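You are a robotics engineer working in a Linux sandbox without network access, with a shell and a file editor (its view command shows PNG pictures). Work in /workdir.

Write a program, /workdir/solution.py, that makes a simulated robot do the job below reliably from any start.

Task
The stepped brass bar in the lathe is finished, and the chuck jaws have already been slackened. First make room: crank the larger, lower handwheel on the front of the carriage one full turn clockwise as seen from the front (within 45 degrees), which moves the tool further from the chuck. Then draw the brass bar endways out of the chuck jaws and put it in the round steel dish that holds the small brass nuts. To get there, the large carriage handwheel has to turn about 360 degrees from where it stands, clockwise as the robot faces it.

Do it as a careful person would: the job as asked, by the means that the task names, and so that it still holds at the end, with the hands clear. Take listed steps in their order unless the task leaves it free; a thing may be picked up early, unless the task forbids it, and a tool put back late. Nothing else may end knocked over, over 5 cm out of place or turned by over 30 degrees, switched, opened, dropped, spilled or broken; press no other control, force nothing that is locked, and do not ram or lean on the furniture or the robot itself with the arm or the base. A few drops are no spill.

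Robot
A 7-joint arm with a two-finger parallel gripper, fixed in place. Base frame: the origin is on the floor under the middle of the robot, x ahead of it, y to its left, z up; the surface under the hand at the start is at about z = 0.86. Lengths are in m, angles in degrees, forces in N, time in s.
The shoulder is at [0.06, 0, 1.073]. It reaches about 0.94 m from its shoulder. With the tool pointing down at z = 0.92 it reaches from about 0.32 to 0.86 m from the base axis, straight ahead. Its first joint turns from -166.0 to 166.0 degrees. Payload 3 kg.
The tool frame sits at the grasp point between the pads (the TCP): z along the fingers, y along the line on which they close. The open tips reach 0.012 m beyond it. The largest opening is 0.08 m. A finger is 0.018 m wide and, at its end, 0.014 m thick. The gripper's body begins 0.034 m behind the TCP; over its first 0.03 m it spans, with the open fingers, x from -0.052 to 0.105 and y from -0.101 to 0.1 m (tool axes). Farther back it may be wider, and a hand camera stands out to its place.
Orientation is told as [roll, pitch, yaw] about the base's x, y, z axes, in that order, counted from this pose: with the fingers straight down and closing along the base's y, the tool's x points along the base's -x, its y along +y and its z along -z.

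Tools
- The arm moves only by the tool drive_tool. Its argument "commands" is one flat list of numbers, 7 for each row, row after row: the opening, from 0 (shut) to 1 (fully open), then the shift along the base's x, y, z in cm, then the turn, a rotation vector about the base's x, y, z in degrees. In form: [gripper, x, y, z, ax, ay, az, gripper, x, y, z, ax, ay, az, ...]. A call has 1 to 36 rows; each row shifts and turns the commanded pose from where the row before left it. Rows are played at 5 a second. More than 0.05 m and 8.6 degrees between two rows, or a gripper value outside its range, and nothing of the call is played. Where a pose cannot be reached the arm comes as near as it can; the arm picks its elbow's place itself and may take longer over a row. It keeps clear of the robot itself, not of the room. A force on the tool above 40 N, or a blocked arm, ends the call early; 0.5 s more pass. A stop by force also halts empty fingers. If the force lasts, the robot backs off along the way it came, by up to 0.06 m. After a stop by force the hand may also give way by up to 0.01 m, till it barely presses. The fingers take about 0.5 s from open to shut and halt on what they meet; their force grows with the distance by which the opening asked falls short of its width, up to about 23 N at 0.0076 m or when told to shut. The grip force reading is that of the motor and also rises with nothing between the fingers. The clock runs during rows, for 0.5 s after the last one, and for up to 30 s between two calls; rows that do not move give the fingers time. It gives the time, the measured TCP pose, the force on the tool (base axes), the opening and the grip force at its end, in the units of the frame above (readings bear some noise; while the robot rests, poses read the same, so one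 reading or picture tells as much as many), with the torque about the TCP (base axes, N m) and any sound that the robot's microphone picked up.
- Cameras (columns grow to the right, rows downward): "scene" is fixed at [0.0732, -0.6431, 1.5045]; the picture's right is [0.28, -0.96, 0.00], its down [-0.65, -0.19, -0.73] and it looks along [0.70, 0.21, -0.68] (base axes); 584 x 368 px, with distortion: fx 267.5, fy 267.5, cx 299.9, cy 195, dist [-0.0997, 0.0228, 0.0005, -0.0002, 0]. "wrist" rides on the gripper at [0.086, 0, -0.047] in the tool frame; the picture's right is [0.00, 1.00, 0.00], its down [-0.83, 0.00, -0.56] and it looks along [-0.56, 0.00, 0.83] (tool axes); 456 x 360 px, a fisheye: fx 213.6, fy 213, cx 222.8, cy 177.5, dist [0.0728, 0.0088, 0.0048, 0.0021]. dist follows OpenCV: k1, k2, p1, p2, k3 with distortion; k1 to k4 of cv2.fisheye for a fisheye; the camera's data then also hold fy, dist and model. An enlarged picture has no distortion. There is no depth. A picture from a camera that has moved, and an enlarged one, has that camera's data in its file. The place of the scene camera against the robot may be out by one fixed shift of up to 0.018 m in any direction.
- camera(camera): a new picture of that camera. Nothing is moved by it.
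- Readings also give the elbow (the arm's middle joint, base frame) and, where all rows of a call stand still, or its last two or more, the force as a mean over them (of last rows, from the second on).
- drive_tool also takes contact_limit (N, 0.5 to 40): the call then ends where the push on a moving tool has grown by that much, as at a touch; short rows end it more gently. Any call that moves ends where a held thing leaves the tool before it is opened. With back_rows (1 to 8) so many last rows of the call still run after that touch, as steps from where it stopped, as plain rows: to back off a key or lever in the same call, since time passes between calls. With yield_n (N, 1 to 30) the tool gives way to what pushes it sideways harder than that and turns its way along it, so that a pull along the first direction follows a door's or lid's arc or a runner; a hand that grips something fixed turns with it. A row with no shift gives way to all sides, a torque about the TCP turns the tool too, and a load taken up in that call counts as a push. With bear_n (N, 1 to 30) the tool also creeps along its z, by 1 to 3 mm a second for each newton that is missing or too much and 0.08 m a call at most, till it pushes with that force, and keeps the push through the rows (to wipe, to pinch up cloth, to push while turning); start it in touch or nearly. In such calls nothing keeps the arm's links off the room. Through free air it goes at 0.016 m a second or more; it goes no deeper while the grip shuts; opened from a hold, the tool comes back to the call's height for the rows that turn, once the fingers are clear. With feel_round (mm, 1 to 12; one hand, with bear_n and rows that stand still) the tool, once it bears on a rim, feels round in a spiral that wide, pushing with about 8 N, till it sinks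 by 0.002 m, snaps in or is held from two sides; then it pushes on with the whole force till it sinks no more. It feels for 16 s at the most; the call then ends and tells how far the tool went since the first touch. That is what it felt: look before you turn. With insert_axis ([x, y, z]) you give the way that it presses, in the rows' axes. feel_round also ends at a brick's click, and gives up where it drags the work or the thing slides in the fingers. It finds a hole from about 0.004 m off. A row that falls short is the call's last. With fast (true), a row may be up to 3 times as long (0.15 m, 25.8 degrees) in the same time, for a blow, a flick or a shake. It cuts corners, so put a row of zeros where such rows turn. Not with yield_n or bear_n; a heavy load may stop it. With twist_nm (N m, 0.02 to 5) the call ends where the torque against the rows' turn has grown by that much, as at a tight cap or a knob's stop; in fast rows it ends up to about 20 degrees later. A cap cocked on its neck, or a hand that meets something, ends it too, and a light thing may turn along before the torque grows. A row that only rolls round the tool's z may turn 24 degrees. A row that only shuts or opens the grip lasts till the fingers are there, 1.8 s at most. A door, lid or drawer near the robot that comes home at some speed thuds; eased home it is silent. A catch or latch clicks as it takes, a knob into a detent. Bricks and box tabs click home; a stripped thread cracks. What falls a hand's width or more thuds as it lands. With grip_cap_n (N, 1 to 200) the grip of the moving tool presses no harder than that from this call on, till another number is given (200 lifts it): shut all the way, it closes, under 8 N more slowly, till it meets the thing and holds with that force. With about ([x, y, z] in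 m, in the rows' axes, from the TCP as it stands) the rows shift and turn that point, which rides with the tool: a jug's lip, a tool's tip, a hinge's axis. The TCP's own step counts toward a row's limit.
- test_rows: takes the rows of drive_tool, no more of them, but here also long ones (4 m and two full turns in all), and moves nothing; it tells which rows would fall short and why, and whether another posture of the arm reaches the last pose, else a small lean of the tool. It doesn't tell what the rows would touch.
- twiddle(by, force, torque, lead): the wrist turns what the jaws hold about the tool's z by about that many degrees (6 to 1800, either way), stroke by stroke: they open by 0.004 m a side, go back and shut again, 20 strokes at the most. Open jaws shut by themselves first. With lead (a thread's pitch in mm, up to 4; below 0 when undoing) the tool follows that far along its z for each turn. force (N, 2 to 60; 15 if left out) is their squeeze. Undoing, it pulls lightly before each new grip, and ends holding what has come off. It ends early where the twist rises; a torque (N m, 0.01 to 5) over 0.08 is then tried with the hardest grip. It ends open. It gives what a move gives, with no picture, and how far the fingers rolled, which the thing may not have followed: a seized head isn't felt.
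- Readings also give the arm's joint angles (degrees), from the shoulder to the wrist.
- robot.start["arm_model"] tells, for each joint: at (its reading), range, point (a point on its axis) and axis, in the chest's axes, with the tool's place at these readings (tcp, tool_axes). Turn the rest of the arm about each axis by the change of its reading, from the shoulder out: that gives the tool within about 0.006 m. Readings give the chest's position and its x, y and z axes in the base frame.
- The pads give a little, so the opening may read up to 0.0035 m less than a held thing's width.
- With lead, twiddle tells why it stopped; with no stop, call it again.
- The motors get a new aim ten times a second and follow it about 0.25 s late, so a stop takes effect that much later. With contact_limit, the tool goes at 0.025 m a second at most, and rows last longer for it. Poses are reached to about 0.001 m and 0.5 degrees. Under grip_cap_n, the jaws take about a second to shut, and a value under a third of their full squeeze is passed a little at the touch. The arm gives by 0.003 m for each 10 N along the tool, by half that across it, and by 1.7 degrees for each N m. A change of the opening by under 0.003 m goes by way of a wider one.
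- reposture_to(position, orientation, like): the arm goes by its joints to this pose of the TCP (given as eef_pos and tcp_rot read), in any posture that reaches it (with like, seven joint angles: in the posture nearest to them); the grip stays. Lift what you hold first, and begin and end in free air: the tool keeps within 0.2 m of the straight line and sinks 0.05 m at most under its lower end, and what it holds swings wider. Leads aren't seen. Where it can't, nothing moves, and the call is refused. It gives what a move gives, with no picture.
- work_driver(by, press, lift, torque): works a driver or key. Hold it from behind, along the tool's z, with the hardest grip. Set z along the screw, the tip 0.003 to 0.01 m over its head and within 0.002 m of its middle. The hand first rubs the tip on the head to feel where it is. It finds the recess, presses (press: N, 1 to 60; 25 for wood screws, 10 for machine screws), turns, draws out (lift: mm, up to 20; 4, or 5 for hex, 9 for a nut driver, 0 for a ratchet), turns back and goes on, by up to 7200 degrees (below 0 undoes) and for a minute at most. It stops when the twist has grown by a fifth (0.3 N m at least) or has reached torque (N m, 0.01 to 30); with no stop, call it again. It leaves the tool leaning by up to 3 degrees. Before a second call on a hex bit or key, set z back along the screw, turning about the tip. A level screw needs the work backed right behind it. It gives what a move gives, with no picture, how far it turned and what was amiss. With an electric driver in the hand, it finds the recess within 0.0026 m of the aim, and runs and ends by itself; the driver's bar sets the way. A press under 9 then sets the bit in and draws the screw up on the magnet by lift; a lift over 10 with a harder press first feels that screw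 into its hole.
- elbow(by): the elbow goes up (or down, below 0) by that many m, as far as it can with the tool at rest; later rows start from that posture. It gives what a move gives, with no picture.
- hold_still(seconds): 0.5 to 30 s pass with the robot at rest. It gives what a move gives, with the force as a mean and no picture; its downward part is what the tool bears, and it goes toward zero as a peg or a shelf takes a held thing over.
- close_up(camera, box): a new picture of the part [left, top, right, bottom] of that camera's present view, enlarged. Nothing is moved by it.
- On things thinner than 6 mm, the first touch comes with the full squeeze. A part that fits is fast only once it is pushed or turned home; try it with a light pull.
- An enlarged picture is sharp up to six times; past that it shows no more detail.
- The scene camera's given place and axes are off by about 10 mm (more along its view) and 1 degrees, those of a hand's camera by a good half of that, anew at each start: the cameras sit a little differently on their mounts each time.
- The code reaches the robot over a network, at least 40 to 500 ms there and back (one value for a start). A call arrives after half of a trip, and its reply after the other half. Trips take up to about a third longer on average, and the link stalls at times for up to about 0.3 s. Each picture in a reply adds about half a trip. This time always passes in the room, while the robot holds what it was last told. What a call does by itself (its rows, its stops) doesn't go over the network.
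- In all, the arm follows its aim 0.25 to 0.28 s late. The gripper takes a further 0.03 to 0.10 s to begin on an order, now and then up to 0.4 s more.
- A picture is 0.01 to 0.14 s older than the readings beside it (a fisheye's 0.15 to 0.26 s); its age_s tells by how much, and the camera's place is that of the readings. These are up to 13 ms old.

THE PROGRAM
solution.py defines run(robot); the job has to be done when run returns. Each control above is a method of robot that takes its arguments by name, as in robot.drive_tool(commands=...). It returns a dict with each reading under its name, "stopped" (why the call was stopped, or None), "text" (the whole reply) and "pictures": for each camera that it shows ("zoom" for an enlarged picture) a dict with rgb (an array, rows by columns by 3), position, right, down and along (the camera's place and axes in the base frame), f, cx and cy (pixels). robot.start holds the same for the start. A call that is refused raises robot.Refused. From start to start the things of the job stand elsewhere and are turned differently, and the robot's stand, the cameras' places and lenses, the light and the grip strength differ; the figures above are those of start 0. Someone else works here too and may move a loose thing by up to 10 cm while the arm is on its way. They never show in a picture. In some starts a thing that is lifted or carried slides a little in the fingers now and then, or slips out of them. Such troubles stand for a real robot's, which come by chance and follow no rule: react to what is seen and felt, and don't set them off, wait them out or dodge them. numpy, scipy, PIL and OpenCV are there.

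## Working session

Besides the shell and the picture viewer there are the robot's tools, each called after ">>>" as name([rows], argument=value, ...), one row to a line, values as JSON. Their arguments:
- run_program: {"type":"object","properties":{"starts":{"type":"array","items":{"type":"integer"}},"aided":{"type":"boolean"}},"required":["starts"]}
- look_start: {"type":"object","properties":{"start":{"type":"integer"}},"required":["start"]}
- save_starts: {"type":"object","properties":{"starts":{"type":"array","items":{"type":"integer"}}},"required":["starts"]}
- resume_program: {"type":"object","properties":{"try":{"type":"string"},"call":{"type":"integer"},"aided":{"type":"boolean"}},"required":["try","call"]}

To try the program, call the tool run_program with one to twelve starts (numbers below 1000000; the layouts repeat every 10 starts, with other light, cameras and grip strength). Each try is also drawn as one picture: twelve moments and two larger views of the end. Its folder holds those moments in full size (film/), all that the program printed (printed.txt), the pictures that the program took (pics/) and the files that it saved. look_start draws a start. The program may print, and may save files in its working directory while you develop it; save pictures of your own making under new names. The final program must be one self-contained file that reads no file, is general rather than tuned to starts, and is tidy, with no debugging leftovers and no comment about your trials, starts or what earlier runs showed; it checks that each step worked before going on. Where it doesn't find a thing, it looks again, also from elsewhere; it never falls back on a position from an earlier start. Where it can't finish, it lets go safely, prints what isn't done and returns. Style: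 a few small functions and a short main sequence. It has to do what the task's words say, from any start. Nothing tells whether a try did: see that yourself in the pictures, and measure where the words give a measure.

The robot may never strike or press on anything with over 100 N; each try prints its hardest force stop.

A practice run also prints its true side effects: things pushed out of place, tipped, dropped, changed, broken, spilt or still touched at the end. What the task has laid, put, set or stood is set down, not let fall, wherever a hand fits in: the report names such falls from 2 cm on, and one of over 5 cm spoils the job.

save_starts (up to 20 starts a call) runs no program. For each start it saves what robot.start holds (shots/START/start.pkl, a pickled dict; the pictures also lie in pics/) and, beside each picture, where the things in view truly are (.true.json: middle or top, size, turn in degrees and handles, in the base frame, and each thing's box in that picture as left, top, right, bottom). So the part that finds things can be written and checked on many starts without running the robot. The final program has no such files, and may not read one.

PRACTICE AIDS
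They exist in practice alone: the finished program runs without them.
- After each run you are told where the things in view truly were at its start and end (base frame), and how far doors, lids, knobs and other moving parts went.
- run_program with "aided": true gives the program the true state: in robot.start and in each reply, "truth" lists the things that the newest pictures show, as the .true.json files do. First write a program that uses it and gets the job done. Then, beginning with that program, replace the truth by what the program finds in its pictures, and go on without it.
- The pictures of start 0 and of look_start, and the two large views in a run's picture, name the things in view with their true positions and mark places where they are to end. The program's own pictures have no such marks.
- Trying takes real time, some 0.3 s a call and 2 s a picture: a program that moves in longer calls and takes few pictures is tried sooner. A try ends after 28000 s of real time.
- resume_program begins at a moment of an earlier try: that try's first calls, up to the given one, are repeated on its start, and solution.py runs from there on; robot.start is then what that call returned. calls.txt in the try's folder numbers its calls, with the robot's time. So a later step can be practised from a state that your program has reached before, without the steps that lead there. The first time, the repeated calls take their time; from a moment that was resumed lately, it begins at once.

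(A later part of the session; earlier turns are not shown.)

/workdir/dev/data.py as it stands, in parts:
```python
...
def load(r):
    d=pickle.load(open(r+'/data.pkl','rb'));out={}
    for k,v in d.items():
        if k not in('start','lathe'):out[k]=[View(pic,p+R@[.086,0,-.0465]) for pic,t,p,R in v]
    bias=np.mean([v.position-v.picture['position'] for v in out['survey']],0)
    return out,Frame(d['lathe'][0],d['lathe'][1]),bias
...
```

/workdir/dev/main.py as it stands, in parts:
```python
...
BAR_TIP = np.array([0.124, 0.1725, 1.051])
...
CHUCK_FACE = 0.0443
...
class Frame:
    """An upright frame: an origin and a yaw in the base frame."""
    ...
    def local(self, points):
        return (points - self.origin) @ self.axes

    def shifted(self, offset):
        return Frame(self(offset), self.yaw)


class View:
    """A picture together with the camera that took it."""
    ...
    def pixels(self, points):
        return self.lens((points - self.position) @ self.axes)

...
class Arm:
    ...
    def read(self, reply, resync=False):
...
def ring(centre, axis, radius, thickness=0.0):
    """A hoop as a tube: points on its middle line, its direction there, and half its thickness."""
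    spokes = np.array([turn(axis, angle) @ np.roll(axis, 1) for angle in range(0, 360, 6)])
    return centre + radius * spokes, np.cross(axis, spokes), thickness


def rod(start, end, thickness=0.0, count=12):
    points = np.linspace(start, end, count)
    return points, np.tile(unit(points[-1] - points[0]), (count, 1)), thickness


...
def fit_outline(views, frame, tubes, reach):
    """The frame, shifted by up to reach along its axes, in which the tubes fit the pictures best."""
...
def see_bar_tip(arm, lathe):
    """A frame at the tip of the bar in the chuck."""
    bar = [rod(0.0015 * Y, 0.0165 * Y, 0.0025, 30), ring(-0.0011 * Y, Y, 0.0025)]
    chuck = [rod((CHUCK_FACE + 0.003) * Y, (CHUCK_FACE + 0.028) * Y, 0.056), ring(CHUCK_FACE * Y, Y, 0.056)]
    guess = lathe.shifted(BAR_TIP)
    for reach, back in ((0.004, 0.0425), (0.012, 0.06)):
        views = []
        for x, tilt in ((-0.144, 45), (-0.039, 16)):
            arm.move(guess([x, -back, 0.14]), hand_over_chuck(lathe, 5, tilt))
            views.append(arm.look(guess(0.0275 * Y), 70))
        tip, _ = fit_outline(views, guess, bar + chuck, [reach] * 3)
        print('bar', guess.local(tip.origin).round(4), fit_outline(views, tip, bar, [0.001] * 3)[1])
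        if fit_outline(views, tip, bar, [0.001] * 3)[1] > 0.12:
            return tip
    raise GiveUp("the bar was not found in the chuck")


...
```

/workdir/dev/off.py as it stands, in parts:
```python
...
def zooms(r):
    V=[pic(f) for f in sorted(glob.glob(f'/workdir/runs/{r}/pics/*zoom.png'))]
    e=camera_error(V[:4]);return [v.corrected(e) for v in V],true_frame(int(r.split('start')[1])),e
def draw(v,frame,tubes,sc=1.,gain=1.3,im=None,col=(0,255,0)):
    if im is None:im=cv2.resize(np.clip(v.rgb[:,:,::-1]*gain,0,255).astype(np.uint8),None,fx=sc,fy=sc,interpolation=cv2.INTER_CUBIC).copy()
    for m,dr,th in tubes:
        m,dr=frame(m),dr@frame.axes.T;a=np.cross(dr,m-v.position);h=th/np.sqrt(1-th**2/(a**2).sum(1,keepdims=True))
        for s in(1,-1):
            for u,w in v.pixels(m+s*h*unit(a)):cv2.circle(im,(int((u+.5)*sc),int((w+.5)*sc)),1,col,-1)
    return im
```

```bash
cd /workdir && cat dev/off.py && cat dev/resume.py && ls runs dev
```

```text
import json,glob,sys,time,pickle
exec(open('/workdir/dev/main.py').read())
np.set_printoptions(precision=1,suppress=True,linewidth=170)
LAY={0:(.689,.21,45),1:(.654,.245,45),3:(.636,-.289,0),4:(.583,.316,45),6:(.686,-.289,0),8:(.442,.528,45),9:(.387,-.654,-45)}
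LAY.update({7:LAY[0],2:LAY[1],5:LAY[4]})
def true_frame(s):x,y,a=LAY[s%10];return Frame([x,y,0],a)
def pic(f):
    p=json.load(open(f[:-4]+'.json'));p['rgb']=cv2.imread(f)[:,:,::-1].copy();return View(p)
def zooms(r):
    V=[pic(f) for f in sorted(glob.glob(f'/workdir/runs/{r}/pics/*zoom.png'))]
    e=camera_error(V[:4]);return [v.corrected(e) for v in V],true_frame(int(r.split('start')[1])),e
def draw(v,frame,tubes,sc=1.,gain=1.3,im=None,col=(0,255,0)):
    if im is None:im=cv2.resize(np.clip(v.rgb[:,:,::-1]*gain,0,255).astype(np.uint8),None,fx=sc,fy=sc,interpolation=cv2.INTER_CUBIC).copy()
    for m,dr,th in tubes:
        m,dr=frame(m),dr@frame.axes.T;a=np.cross(dr,m-v.position);h=th/np.sqrt(1-th**2/(a**2).sum(1,keepdims=True))
        for s in(1,-1):
            for u,w in v.pixels(m+s*h*unit(a)):cv2.circle(im,(int((u+.5)*sc),int((w+.5)*sc)),1,col,-1)
    return im

def resumed(robot,opening):
    class R:
        start={**robot.hold_still(seconds=.5),'pictures':robot.camera(camera='wrist')['pictures']}
        def __getattr__(s,n):return getattr(robot,n)
    a=Arm(R());a.opening=opening;return a
dev:
ba.py
c2.py
c3.py
c4.py
c5.py
c6.py
c7.py
c8.py
c9.py
clear.py
consts.py
core.py
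data.py
e1.py
e10.py
e11.py
e12.py
e2.py
e3.py
e4.py
e5.py
e6.py
e7.py
e8.py
e9.py
geo_c.pkl
k1.py
k2.py
kin.py
lib.py
m1.py
m2.py
m3.py
main.py
off.py
percep.py
resume.py
t1.py
t2.py
t3.py
t4.py
t5.py
t6.py
t7.py
util.py
v1.py

runs:
002_start3
003_start0
004_start6
005_start3
006_start3
007_start0
007_start8
008_start0
008_start8
009_start10
009_start18
009_start8
010_start8
011_start8
012_start10
013_start10
014_start14
014_start17
014_start6
014_start8
014_start9
015_start8
016_start21
016_start28
016_start34
017_start34
018_start22
018_start23
018_start25
018_start27
018_start29
```

```bash
cd /workdir && for r in runs/018_* runs/016_*; do echo $r; cat $r/printed.txt | cut -c1-400; ls $r/pics | tr '\n' ' '; echo; done
```

```text
runs/018_start22
wheel 0.1492119 [ 0.0018  0.0026 -0.0007] 0
3,4,4,4,3,4,5,3,4,6,4,5,wheel 0.14347357 [-0.0004 -0.0101  0.0004] 2
bar [ 0.0023 -0.003  -0.0046] 0.21514732
grip 0.0068 [ 0. -1. -0.] grip 0.0072 [-1. -3. -1.] dish 0.19307645 0.12559399 831 [ 0.298  0.217 -0.001]
over 0.11971423 [-0.0011  0.001   0.    ]
at [ 0.0011 -0.0025  0.0014]
000_scene.json 000_scene.png 000_wrist.json 000_wrist.png 004_zoom.json 004_zoom.png 008_zoom.json 008_zoom.png 012_zoom.json 012_zoom.png 015_zoom.json 015_zoom.png 022_zoom.json 022_zoom.png 025_zoom.json 025_zoom.png 094_zoom.json 094_zoom.png 098_zoom.json 098_zoom.png 105_zoom.json 105_zoom.png 109_zoom.json 109_zoom.png 125_wrist.json 125_wrist.png 129_zoom.json 129_zoom.png 133_zoom.json 133_zoom.png 141_zoom.json 141_zoom.png 
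runs/018_start23
wheel 0.14363112 [ 0.0016 -0.0022  0.    ] 0
5,5,4,5,3,6,6,5,4,3,3,5,wheel 0.14118405 [-0.0003 -0.0097  0.0004] -2
bar [ 0.0015 -0.0004 -0.0031] 0.2233586
grip 0.0072 [-1. -0. -0.] grip 0.0071 [-0. -1.  0.] dish 0.20925808 0.12329387 775 [0.448 0.034 0.   ]
over 0.11085548 [-0.0012 -0.0016  0.    ]
at [-0.0007  0.0008  0.0003]
000_scene.json 000_scene.png 000_wrist.json 000_wrist.png 004_zoom.json 004_zoom.png 008_zoom.json 008_zoom.png 011_zoom.json 011_zoom.png 015_zoom.json 015_zoom.png 022_zoom.json 022_zoom.png 025_zoom.json 025_zoom.png 094_zoom.json 094_zoom.png 098_zoom.json 098_zoom.png 105_zoom.json 105_zoom.png 109_zoom.json 109_zoom.png 125_wrist.json 125_wrist.png 129_zoom.json 129_zoom.png 133_zoom.json 133_zoom.png 141_zoom.json 141_zoom.png 
runs/018_start25
wheel 0.15395771 [ 0.0016  0.0004 -0.0004] 0
3,3,5,5,3,4,3,4,5,7,3,4,wheel 0.15493889 [ 0.0008 -0.0097 -0.0004] 2
bar [ 0.0015 -0.0019 -0.0034] 0.23090397
grip 0.0066 [1. 4. 1.] grip 0.0076 [ 1. -2. -1.] dish 0.21860482 0.18328874 775 [ 0.195  0.404 -0.   ]
over 0.17563191 [-0.0003  0.0003  0.    ]
at [ 0.0009 -0.0014  0.0002]
000_scene.json 000_scene.png 000_wrist.json 000_wrist.png 005_wrist.json 005_wrist.png 008_zoom.json 008_zoom.png 012_zoom.json 012_zoom.png 016_zoom.json 016_zoom.png 020_zoom.json 020_zoom.png 026_zoom.json 026_zoom.png 030_zoom.json 030_zoom.png 101_zoom.json 101_zoom.png 104_zoom.json 104_zoom.png 111_zoom.json 111_zoom.png 115_zoom.json 115_zoom.png 131_wrist.json 131_wrist.png 135_zoom.json 135_zoom.png 139_zoom.json 139_zoom.png 147_zoom.json 147_zoom.png 
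runs/018_start27
wheel 0.14428006 [ 0.0018  0.0022 -0.0003] 0
2,2,7,3,5,5,4,4,3,6,3,3,wheel 0.14681077 [ 0.0001 -0.0101  0.    ] 2
bar [ 0.0023 -0.0015 -0.0042] 0.19599569
grip 0.0074 [-0.  2. -1.] grip 0.0074 [ 0.  4. -1.] dish 0.20721582 0.13878323 777 [ 0.216  0.412 -0.   ]
over 0.14589117 [-0.0008 -0.0008  0.    ]
at [0.0008 0.0004 0.0019]
000_scene.json 000_scene.png 000_wrist.json 000_wrist.png 005_zoom.json 005_zoom.png 008_zoom.json 008_zoom.png 012_zoom.json 012_zoom.png 016_zoom.json 016_zoom.png 022_zoom.json 022_zoom.png 026_zoom.json 026_zoom.png 094_zoom.json 094_zoom.png 098_zoom.json 098_zoom.png 105_zoom.json 105_zoom.png 109_zoom.json 109_zoom.png 125_wrist.json 125_wrist.png 129_zoom.json 129_zoom.png 133_zoom.json 133_zoom.png 141_zoom.json 141_zoom.png 
runs/018_start29
wheel 0.1446174 [0.0019 0.0004 0.0004] 0
3,3,4,4,2,5,4,4,3,5,2,3,wheel 0.14311692 [ 0.0004 -0.0105 -0.0004] 0
bar [ 0.0012 -0.0019 -0.0031] 0.20009372
grip 0.0069 [-0.  1.  0.] grip 0.0074 [-0. -0.  1.] dish 0.21830201 0.14701493 831 [ 0.518 -0.173  0.   ]
over 0.13635178 [-0.0001  0.0001  0.    ]
at [-0.0015  0.0011 -0.0004]
000_scene.json 000_scene.png 000_wrist.json 000_wrist.png 004_zoom.json 004_zoom.png 008_zoom.json 008_zoom.png 012_zoom.json 012_zoom.png 015_zoom.json 015_zoom.png 022_zoom.json 022_zoom.png 025_zoom.json 025_zoom.png 095_zoom.json 095_zoom.png 098_zoom.json 098_zoom.png 106_zoom.json 106_zoom.png 109_zoom.json 109_zoom.png 126_wrist.json 126_wrist.png 129_zoom.json 129_zoom.png 134_zoom.json 134_zoom.png 142_zoom.json 142_zoom.png 
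runs/016_start21
wheel 0.15489088 [ 0.0027  0.0004 -0.0004] 0
13 2 ;14 2 ;15 3 ;16 5 ;18 4 ;20 4 ;18 4 ;15 4 ;14 3 ;13 4 ;13 2 ;13 4 ;wheel 0.1513393 [ 0.0014 -0.0102 -0.0007] 2
bar [ 0.0004 -0.0008  0.0011] 0.22841217
grip 0.0073 grip 0.0069 dish 0.21571572 0.1675889 811 [ 0.164  0.331 -0.   ]
over 0.12822527 [-0.0006  0.0011  0.    ]
at [ 0.0006 -0.0004  0.0013]
000_scene.json 000_scene.png 000_wrist.json 000_wrist.png 004_zoom.json 004_zoom.png 008_zoom.json 008_zoom.png 011_zoom.json 011_zoom.png 015_zoom.json 015_zoom.png 022_zoom.json 022_zoom.png 025_zoom.json 025_zoom.png 094_zoom.json 094_zoom.png 098_zoom.json 098_zoom.png 105_zoom.json 105_zoom.png 109_zoom.json 109_zoom.png 125_wrist.json 125_wrist.png 129_zoom.json 129_zoom.png 133_zoom.json 133_zoom.png 141_zoom.json 141_zoom.png 
runs/016_start28
wheel 0.14511277 [0.0015 0.0004 0.    ] 0
18 4 ;19 5 ;20 7 ;20 4 ;20 4 ;21 5 ;20 3 ;19 4 ;18 4 ;17 5 ;18 5 ;18 5 ;wheel 0.15106493 [ 0.0001 -0.0101 -0.0001] 0
bar [ 0.0004 -0.0008 -0.0031] 0.21854714
grip 0.0068 grip 0.0075 dish 0.23911075 0.16659139 697 [0.15  0.479 0.   ]
over 0.12668723 [0.0001 0.0003 0.    ]
at [ 0.0008 -0.0007  0.    ]
000_scene.json 000_scene.png 000_wrist.json 000_wrist.png 005_zoom.json 005_zoom.png 008_zoom.json 008_zoom.png 012_zoom.json 012_zoom.png 016_zoom.json 016_zoom.png 022_zoom.json 022_zoom.png 026_zoom.json 026_zoom.png 095_zoom.json 095_zoom.png 099_zoom.json 099_zoom.png 106_zoom.json 106_zoom.png 110_zoom.json 110_zoom.png 126_wrist.json 126_wrist.png 130_zoom.json 130_zoom.png 134_zoom.json 134_zoom.png 142_zoom.json 142_zoom.png 
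runs/016_start34
wheel 0.114720136 [-0.0057 -0.0042  0.0068] 6
13 3 ;0 1 False;wheel 0.11122275 [ 0.0014  0.006  -0.0011] 84
14 3 ;14 7 ;14 3 ;14 3 ;13 4 ;0 1 False;wheel 0.10627736 [ 0.0034  0.0001 -0.0031] -136
0 0 False;wheel 0.10507827 [ 0.0038 -0.0003 -0.0031] -126
0 1 ;0 2 False;wheel 0.11489378 [ 0.0046  0.0001 -0.0042] -126
13 10 ;13 8 ;13 6 ;13 3 ;13 4 ;wheel 0.10910589 [ 0.0004 -0.0102 -0.0004] 18
bar [ 0.0061  0.0045 -0.0045] 0.22805415
grip 0.0072 grip 0.0069 Not done: GiveUp('the bar did not come out of the chuck') [0.12881472 0.18064265 1.0527    ]
000_scene.json 000_scene.png 000_wrist.json 000_wrist.png 004_zoom.json 004_zoom.png 008_zoom.json 008_zoom.png 012_zoom.json 012_zoom.png 015_zoom.json 015_zoom.png 022_zoom.json 022_zoom.png 025_zoom.json 025_zoom.png 044_zoom.json 044_zoom.png 048_zoom.json 048_zoom.png 088_zoom.json 088_zoom.png 091_zoom.json 091_zoom.png 105_zoom.json 105_zoom.png 108_zoom.json 108_zoom.png 125_zoom.json 125_zoom.png 128_zoom.json 128_zoom.png 159_zoom.json 159_zoom.png 163_zoom.json 163_zoom.png 170_zoom.json 170_zoom.png 173_zoom.json 173_zoom.png 185_wrist.json 185_wrist.png 
```

```bash
cd /workdir && cat > dev/t8.py <<'EOF'
exec(open('/workdir/dev/off.py').read())
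import os
runs=['018_start22','018_start23','018_start25','018_start27','018_start29']
D={}
for r in runs:
    V,L,e=zooms(r);D[r]=(V[8:10],L)
pickle.dump({r:([(v.picture,v.position,v.axes) for v in V],(L.origin,L.yaw)) for r,(V,L) in D.items()},open('/tmp/bar.pkl','wb'))
bar = [rod(0.0015 * Y, 0.0165 * Y, 0.0025, 30), ring(-0.0011 * Y, Y, 0.0025)]
def chuck(r):return [rod((CHUCK_FACE + 0.003) * Y, (CHUCK_FACE + 0.028) * Y, r), ring(CHUCK_FACE * Y, Y, r)]
for r,(V,L) in D.items():
    g=L.shifted(BAR_TIP)
    print(r)
    for name,t in [('bar',bar)]+[(f'c{x}',chuck(x)) for x in(.055,.0555,.056)]+[(f'b+c{x}',bar+chuck(x)) for x in(.055,.0555,.056)]:
        f,s=fit_outline(V,g,t,[.005]*3);print('  ',name,1000*g.local(f.origin),round(float(s),3))
V,L=D[runs[0]];g=L.shifted(BAR_TIP)
cv2.imwrite('/tmp/a.png',np.hstack([draw(v,g,bar+chuck(.056),1.3) for v in V]))
EOF
python3 dev/t8.py
```

```text
018_start22
   bar [ 3.  -1.1 -6.1] 0.213
   c0.055 [ 0.  -2.7 -0.4] 0.12
   c0.0555 [ 3.1 -2.7 -3.1] 0.122
   c0.056 [ 2.7 -2.7 -3.1] 0.121
   b+c0.055 [ 3.  -1.1 -6.1] 0.168
   b+c0.0555 [ 3.  -1.1 -6.1] 0.165
   b+c0.056 [ 3.  -1.1 -6.1] 0.164
018_start23
   bar [ 0.8  0.7 -4.6] 0.225
   c0.055 [ 2.3  0.  -2.6] 0.112
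   c0.0555 [ 1.8  0.  -3.3] 0.116
   c0.056 [ 2.6  0.  -4.1] 0.114
   b+c0.055 [ 1.5  0.4 -5.3] 0.171
   b+c0.0555 [ 1.5  0.4 -5.3] 0.169
   b+c0.056 [ 1.5  0.4 -5.7] 0.169
018_start25
   bar [ 2.3 -2.3 -4.6] 0.221
   c0.055 [ 5.3 -2.3 -6.8] 0.167
   c0.0555 [ 5.7 -2.3 -7.6] 0.167
   c0.056 [ 5.2 -2.3 -7.6] 0.161
   b+c0.055 [ 2.3 -2.3 -4.6] 0.191
   b+c0.0555 [ 2.3 -2.3 -4.6] 0.187
   b+c0.056 [ 1.5 -1.9 -3.8] 0.187
018_start27
   bar [ 1.9 -3.  -4.6] 0.196
   c0.055 [ 4.5 -2.6 -6.4] 0.185
   c0.0555 [ 4.9 -2.6 -6.8] 0.181
   c0.056 [ 5.3 -2.6 -7.2] 0.177
   b+c0.055 [ 1.9 -3.  -4.6] 0.182
   b+c0.0555 [ 1.9 -3.  -4.6] 0.18
   b+c0.056 [ 1.5 -2.6 -3.8] 0.178
018_start29
   bar [-0.7  1.5  0.1] 0.191
   c0.055 [ 4.6  0.  -7.2] 0.176
   c0.0555 [ 4.6  0.  -7.6] 0.178
   c0.056 [ 3.4  0.  -5.7] 0.171
   b+c0.055 [ 1.9  0.  -6.1] 0.184
   b+c0.0555 [ 0.8  0.4 -4.6] 0.18
   b+c0.056 [ 0.8  0.4 -4.6] 0.178
```

View /tmp/a.png

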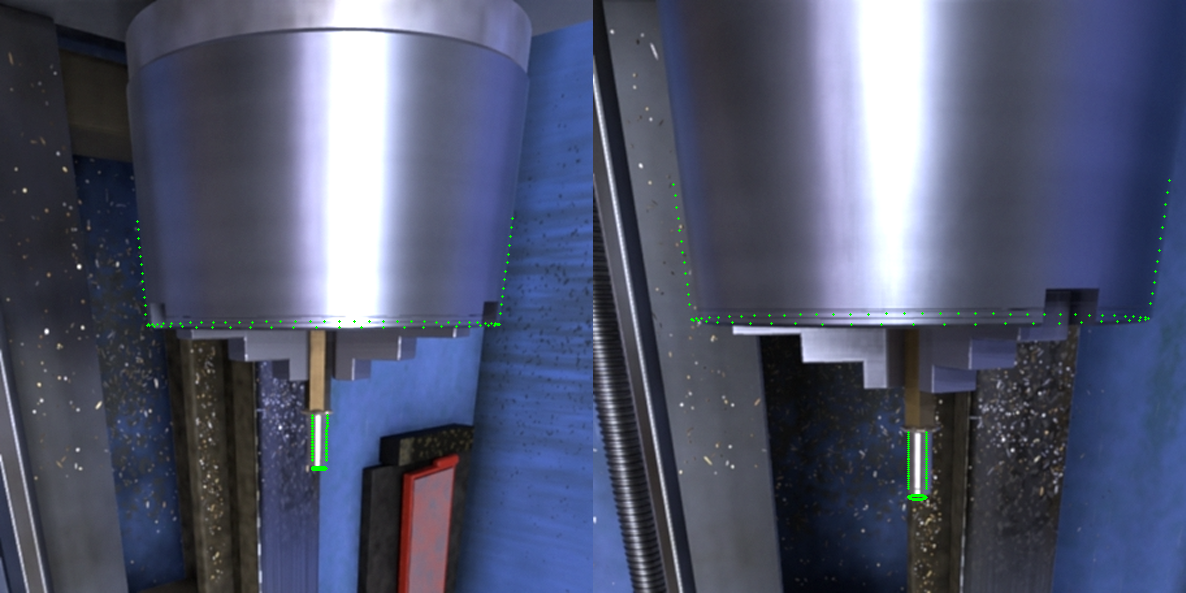

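```bash
cd /workdir && cat > dev/t8.py <<'EOF'
exec(open('/workdir/dev/off.py').read())
D=pickle.load(open('/tmp/bar.pkl','rb'))
def mk(p,pos,ax):
    v=View(p,pos);v.axes=ax;return v
D={r:([mk(*a) for a in V],Frame(*L)) for r,(V,L) in D.items()}
bar = [rod(0.0015 * Y, 0.0165 * Y, 0.0025, 30), ring(-0.0011 * Y, Y, 0.0025)]
def chuck(r,f=CHUCK_FACE):return [rod((f + 0.003) * Y, (f + 0.028) * Y, r), ring(f * Y, Y, r)]
for r,(V,L) in D.items():
    g=L.shifted(BAR_TIP)
    print(r)
    for name,t in [('bar',bar)]+[(f'c{x}',chuck(x)) for x in(.055,)]+[(f'b+c{x}',bar+chuck(x)) for x in(.0545,.055,.056)]:
        f,s=fit_outline(V,g,t,[.005,.005,0]);print('  ',name,1000*g.local(f.origin),round(float(s),3),round(float(fit_outline(V,f,bar,[.001,.001,.001])[1]),3))
ims=[]
for r,(V,L) in D.items():
    g=L.shifted(BAR_TIP)
    for v in V:
        u,w=v.pixels(g(.01*Y));im=draw(v,g,bar,4.,1.3);u,w=int(u*4),int(w*4)
        ims.append(cv2.copyMakeBorder(im,300,300,300,300,0)[w+300-230:w+300+170,u+300-70:u+300+70])
cv2.imwrite('/tmp/a.png',np.hstack(ims))
EOF
python3 dev/t8.py
```

```text
018_start22
   bar [-3.1  1.2  0. ] 0.172 0.174
   c0.055 [ 0.  -2.7  0. ] 0.118 0.183
   b+c0.0545 [-3.1  0.4  0. ] 0.12 0.173
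   b+c0.055 [1.1 0.4 0. ] 0.141 0.177
   b+c0.056 [-2.3 -2.7  0. ] 0.121 0.176
018_start23
   bar [-0.3  1.5  0. ] 0.218 0.223
   c0.055 [1.2 0.  0. ] 0.113 0.223
   b+c0.0545 [0.  1.1 0. ] 0.161 0.216
   b+c0.055 [0.  1.1 0. ] 0.163 0.216
   b+c0.056 [0.  1.1 0. ] 0.169 0.216
018_start25
   bar [ 0.8 -1.5  0. ] 0.2 0.208
   c0.055 [-0.  -1.8  0. ] 0.15 0.209
   b+c0.0545 [ 0.8 -1.5  0. ] 0.168 0.208
   b+c0.055 [ 0.8 -1.5  0. ] 0.17 0.208
   b+c0.056 [ 0.8 -1.5  0. ] 0.166 0.208
018_start27
   bar [ 0.8 -1.9  0. ] 0.19 0.192
   c0.055 [-0.  -2.6  0. ] 0.173 0.191
   b+c0.0545 [ 0.8 -2.2  0. ] 0.166 0.182
   b+c0.055 [ 0.4 -2.2  0. ] 0.167 0.191
   b+c0.056 [ 0.8 -2.2  0. ] 0.166 0.182
018_start29
   bar [-3.8  1.5  0. ] 0.172 0.182
   c0.055 [-0.4 -0.   0. ] 0.169 0.185
   b+c0.0545 [-0.7  0.3  0. ] 0.155 0.189
   b+c0.055 [-0.7  0.3  0. ] 0.156 0.189
   b+c0.056 [-0.7  0.3  0. ] 0.154 0.189
```

View /tmp/a.png

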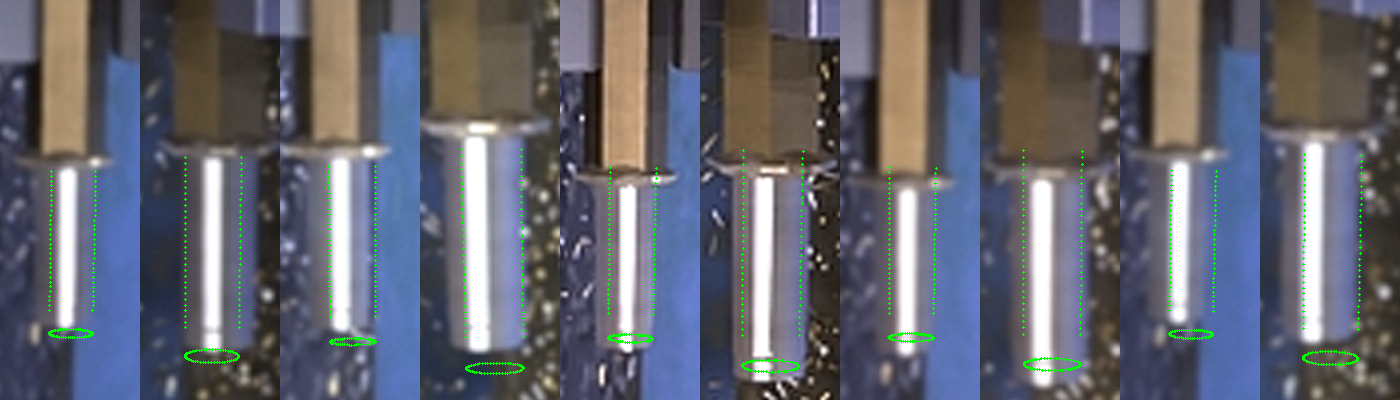

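```bash
cd /workdir && cat > dev/t8.py <<'EOF'
exec(open('/workdir/dev/off.py').read())
D=pickle.load(open('/tmp/bar.pkl','rb'))
def mk(p,pos,ax):
    v=View(p,pos);v.axes=ax;return v
D={r:([mk(*a) for a in V],Frame(*L)) for r,(V,L) in D.items()}
def barm(r):return [rod(0.0015 * Y, 0.0165 * Y, r, 12), ring(-0.0005 * Y, Y, r)]
def chuck(r,f=CHUCK_FACE):return [rod((f + 0.003) * Y, (f + 0.028) * Y, r,30), ring(f * Y, Y, r)]
hexa=[rod(.021*Y,.03*Y,.0043,12)]
for r,(V,L) in D.items():
    g=L.shifted(BAR_TIP)
    print(r)
    for name,t in [(f'bar{x}',barm(x)) for x in(.003,.0033)]+[('hex',hexa),('c',chuck(.055))]+[(f'b+c{x}',barm(x)+chuck(.055)) for x in(.003,.0033)]+[(f'b+c+h{x}',barm(x)+hexa+chuck(.055)) for x in(.003,.0033)]:
        f,s=fit_outline(V,g,t,[.005,.005,0]);f2,s2=fit_outline(V,g,t,[.012,.012,0]);print('  ',name,1000*g.local(f.origin),1000*g.local(f2.origin),round(float(s),3),round(float(fit_outline(V,f,barm(.003),[.001,.001,.001])[1]),3))
EOF
python3 dev/t8.py
```

```text
018_start22
   bar0.003 [ 1.5 -0.4  0. ] [ 1.5 -0.4  0. ] 0.172 0.172
   bar0.0033 [ 2.3 -0.4  0. ] [ 2.3 -0.4  0. ] 0.166 0.174
   hex [-1.2  0.1  0. ] [-10.9   4.4   0. ] 0.175 0.162
   c [ 0.  -2.7  0. ] [ 0.  -2.7  0. ] 0.108 0.161
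   b+c0.003 [ 1.6 -0.3  0. ] [ 1.6 -0.3  0. ] 0.123 0.171
   b+c0.0033 [ 1.6 -0.3  0. ] [ 1.6 -0.3  0. ] 0.116 0.171
   b+c+h0.003 [ 1.6 -0.3  0. ] [ 1.6 -0.3  0. ] 0.124 0.171
   b+c+h0.0033 [ 1.6 -0.3  0. ] [ 1.6 -0.3  0. ] 0.118 0.171
018_start23
   bar0.003 [0.  0.7 0. ] [0.  0.7 0. ] 0.207 0.209
   bar0.0033 [0.4 0.7 0. ] [0.4 0.7 0. ] 0.192 0.209
   hex [-0.4 -1.5  0. ] [-11.3   4.8   0. ] 0.177 0.208
   c [1.2 0.  0. ] [1.2 0.  0. ] 0.108 0.209
   b+c0.003 [0.4 0.8 0. ] [0.4 0.8 0. ] 0.141 0.208
   b+c0.0033 [0.4 0.8 0. ] [0.4 0.8 0. ] 0.135 0.208
   b+c+h0.003 [0.  0.8 0. ] [0.  0.8 0. ] 0.141 0.21
   b+c+h0.0033 [0.4 0.8 0. ] [0.4 0.8 0. ] 0.134 0.208
018_start25
   bar0.003 [-0.  -1.9  0. ] [-0.  -1.9  0. ] 0.186 0.196
   bar0.0033 [-0.  -1.9  0. ] [-0.  -1.9  0. ] 0.166 0.196
   hex [-0.4 -2.9  0. ] [-0.4 -2.9  0. ] 0.242 0.194
   c [-0.  -1.8  0. ] [-0.  -1.8  0. ] 0.137 0.194
   b+c0.003 [-0.  -1.9  0. ] [-0.  -1.9  0. ] 0.16 0.196
   b+c0.0033 [-0.  -1.9  0. ] [-0.  -1.9  0. ] 0.151 0.196
   b+c+h0.003 [-0.  -1.9  0. ] [-0.  -1.9  0. ] 0.162 0.196
   b+c+h0.0033 [-0.  -1.9  0. ] [-0.  -1.9  0. ] 0.153 0.196
018_start27
   bar0.003 [-3.1 -2.2  0. ] [-3.1 -2.2  0. ] 0.147 0.152
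   bar0.0033 [-3.1 -2.2  0. ] [-3.1 -2.2  0. ] 0.134 0.152
   hex [-4.6  4.2  0. ] [-4.6  4.2  0. ] 0.165 0.096
   c [-0.  -2.6  0. ] [-0.  -2.6  0. ] 0.157 0.151
   b+c0.003 [ 0.8 -2.6  0. ] [ 0.8 -2.6  0. ] 0.153 0.167
   b+c0.0033 [-0.  -2.6  0. ] [-0.  -2.6  0. ] 0.145 0.151
   b+c+h0.003 [ 0.8 -2.6  0. ] [ 0.8 -2.6  0. ] 0.152 0.167
   b+c+h0.0033 [-0.  -2.6  0. ] [-0.  -2.6  0. ] 0.145 0.151
018_start29
   bar0.003 [0.1 0.7 0. ] [0.1 0.7 0. ] 0.161 0.167
   bar0.0033 [0.8 0.4 0. ] [0.8 0.4 0. ] 0.161 0.165
   hex [-6.1  7.6  0. ] [-6.  13.2  0. ] 0.191 0.111
   c [-0.3 -0.   0. ] [-0.3 -0.   0. ] 0.148 0.17
   b+c0.003 [0.8 0.4 0. ] [0.8 0.4 0. ] 0.154 0.165
   b+c0.0033 [0.8 0.4 0. ] [0.8 0.4 0. ] 0.151 0.165
   b+c+h0.003 [0.8 0.4 0. ] [0.8 0.4 0. ] 0.15 0.165
   b+c+h0.0033 [0.4 0.4 0. ] [0.4 0.4 0. ] 0.149 0.162
```

```bash
cd /workdir && python3 - <<'EOF'
s=open('dev/main.py').read()
s=s.replace("""    bar = [rod(0.0015 * Y, 0.0165 * Y, 0.0025, 30), ring(-0.0011 * Y, Y, 0.0025)]
    chuck = [rod((CHUCK_FACE + 0.003) * Y, (CHUCK_FACE + 0.028) * Y, 0.056), ring(CHUCK_FACE * Y, Y, 0.056)]
""","""    bar = [rod(0.0015 * Y, 0.0165 * Y, 0.003), ring(-0.0005 * Y, Y, 0.003)]
    chuck = [rod((CHUCK_FACE + 0.003) * Y, (CHUCK_FACE + 0.028) * Y, 0.055, 30), ring(CHUCK_FACE * Y, Y, 0.055)]
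""")
s=s.replace("bar + chuck, [reach] * 3)","bar + chuck, [reach, reach, 0])")
s=s.replace("[0.001] * 3)[1] > 0.12","[0.001] * 3)[1] > 0.11")
open('dev/main.py','w').write(s)
EOF
cp dev/main.py solution.py
```

```text
(no output)
```

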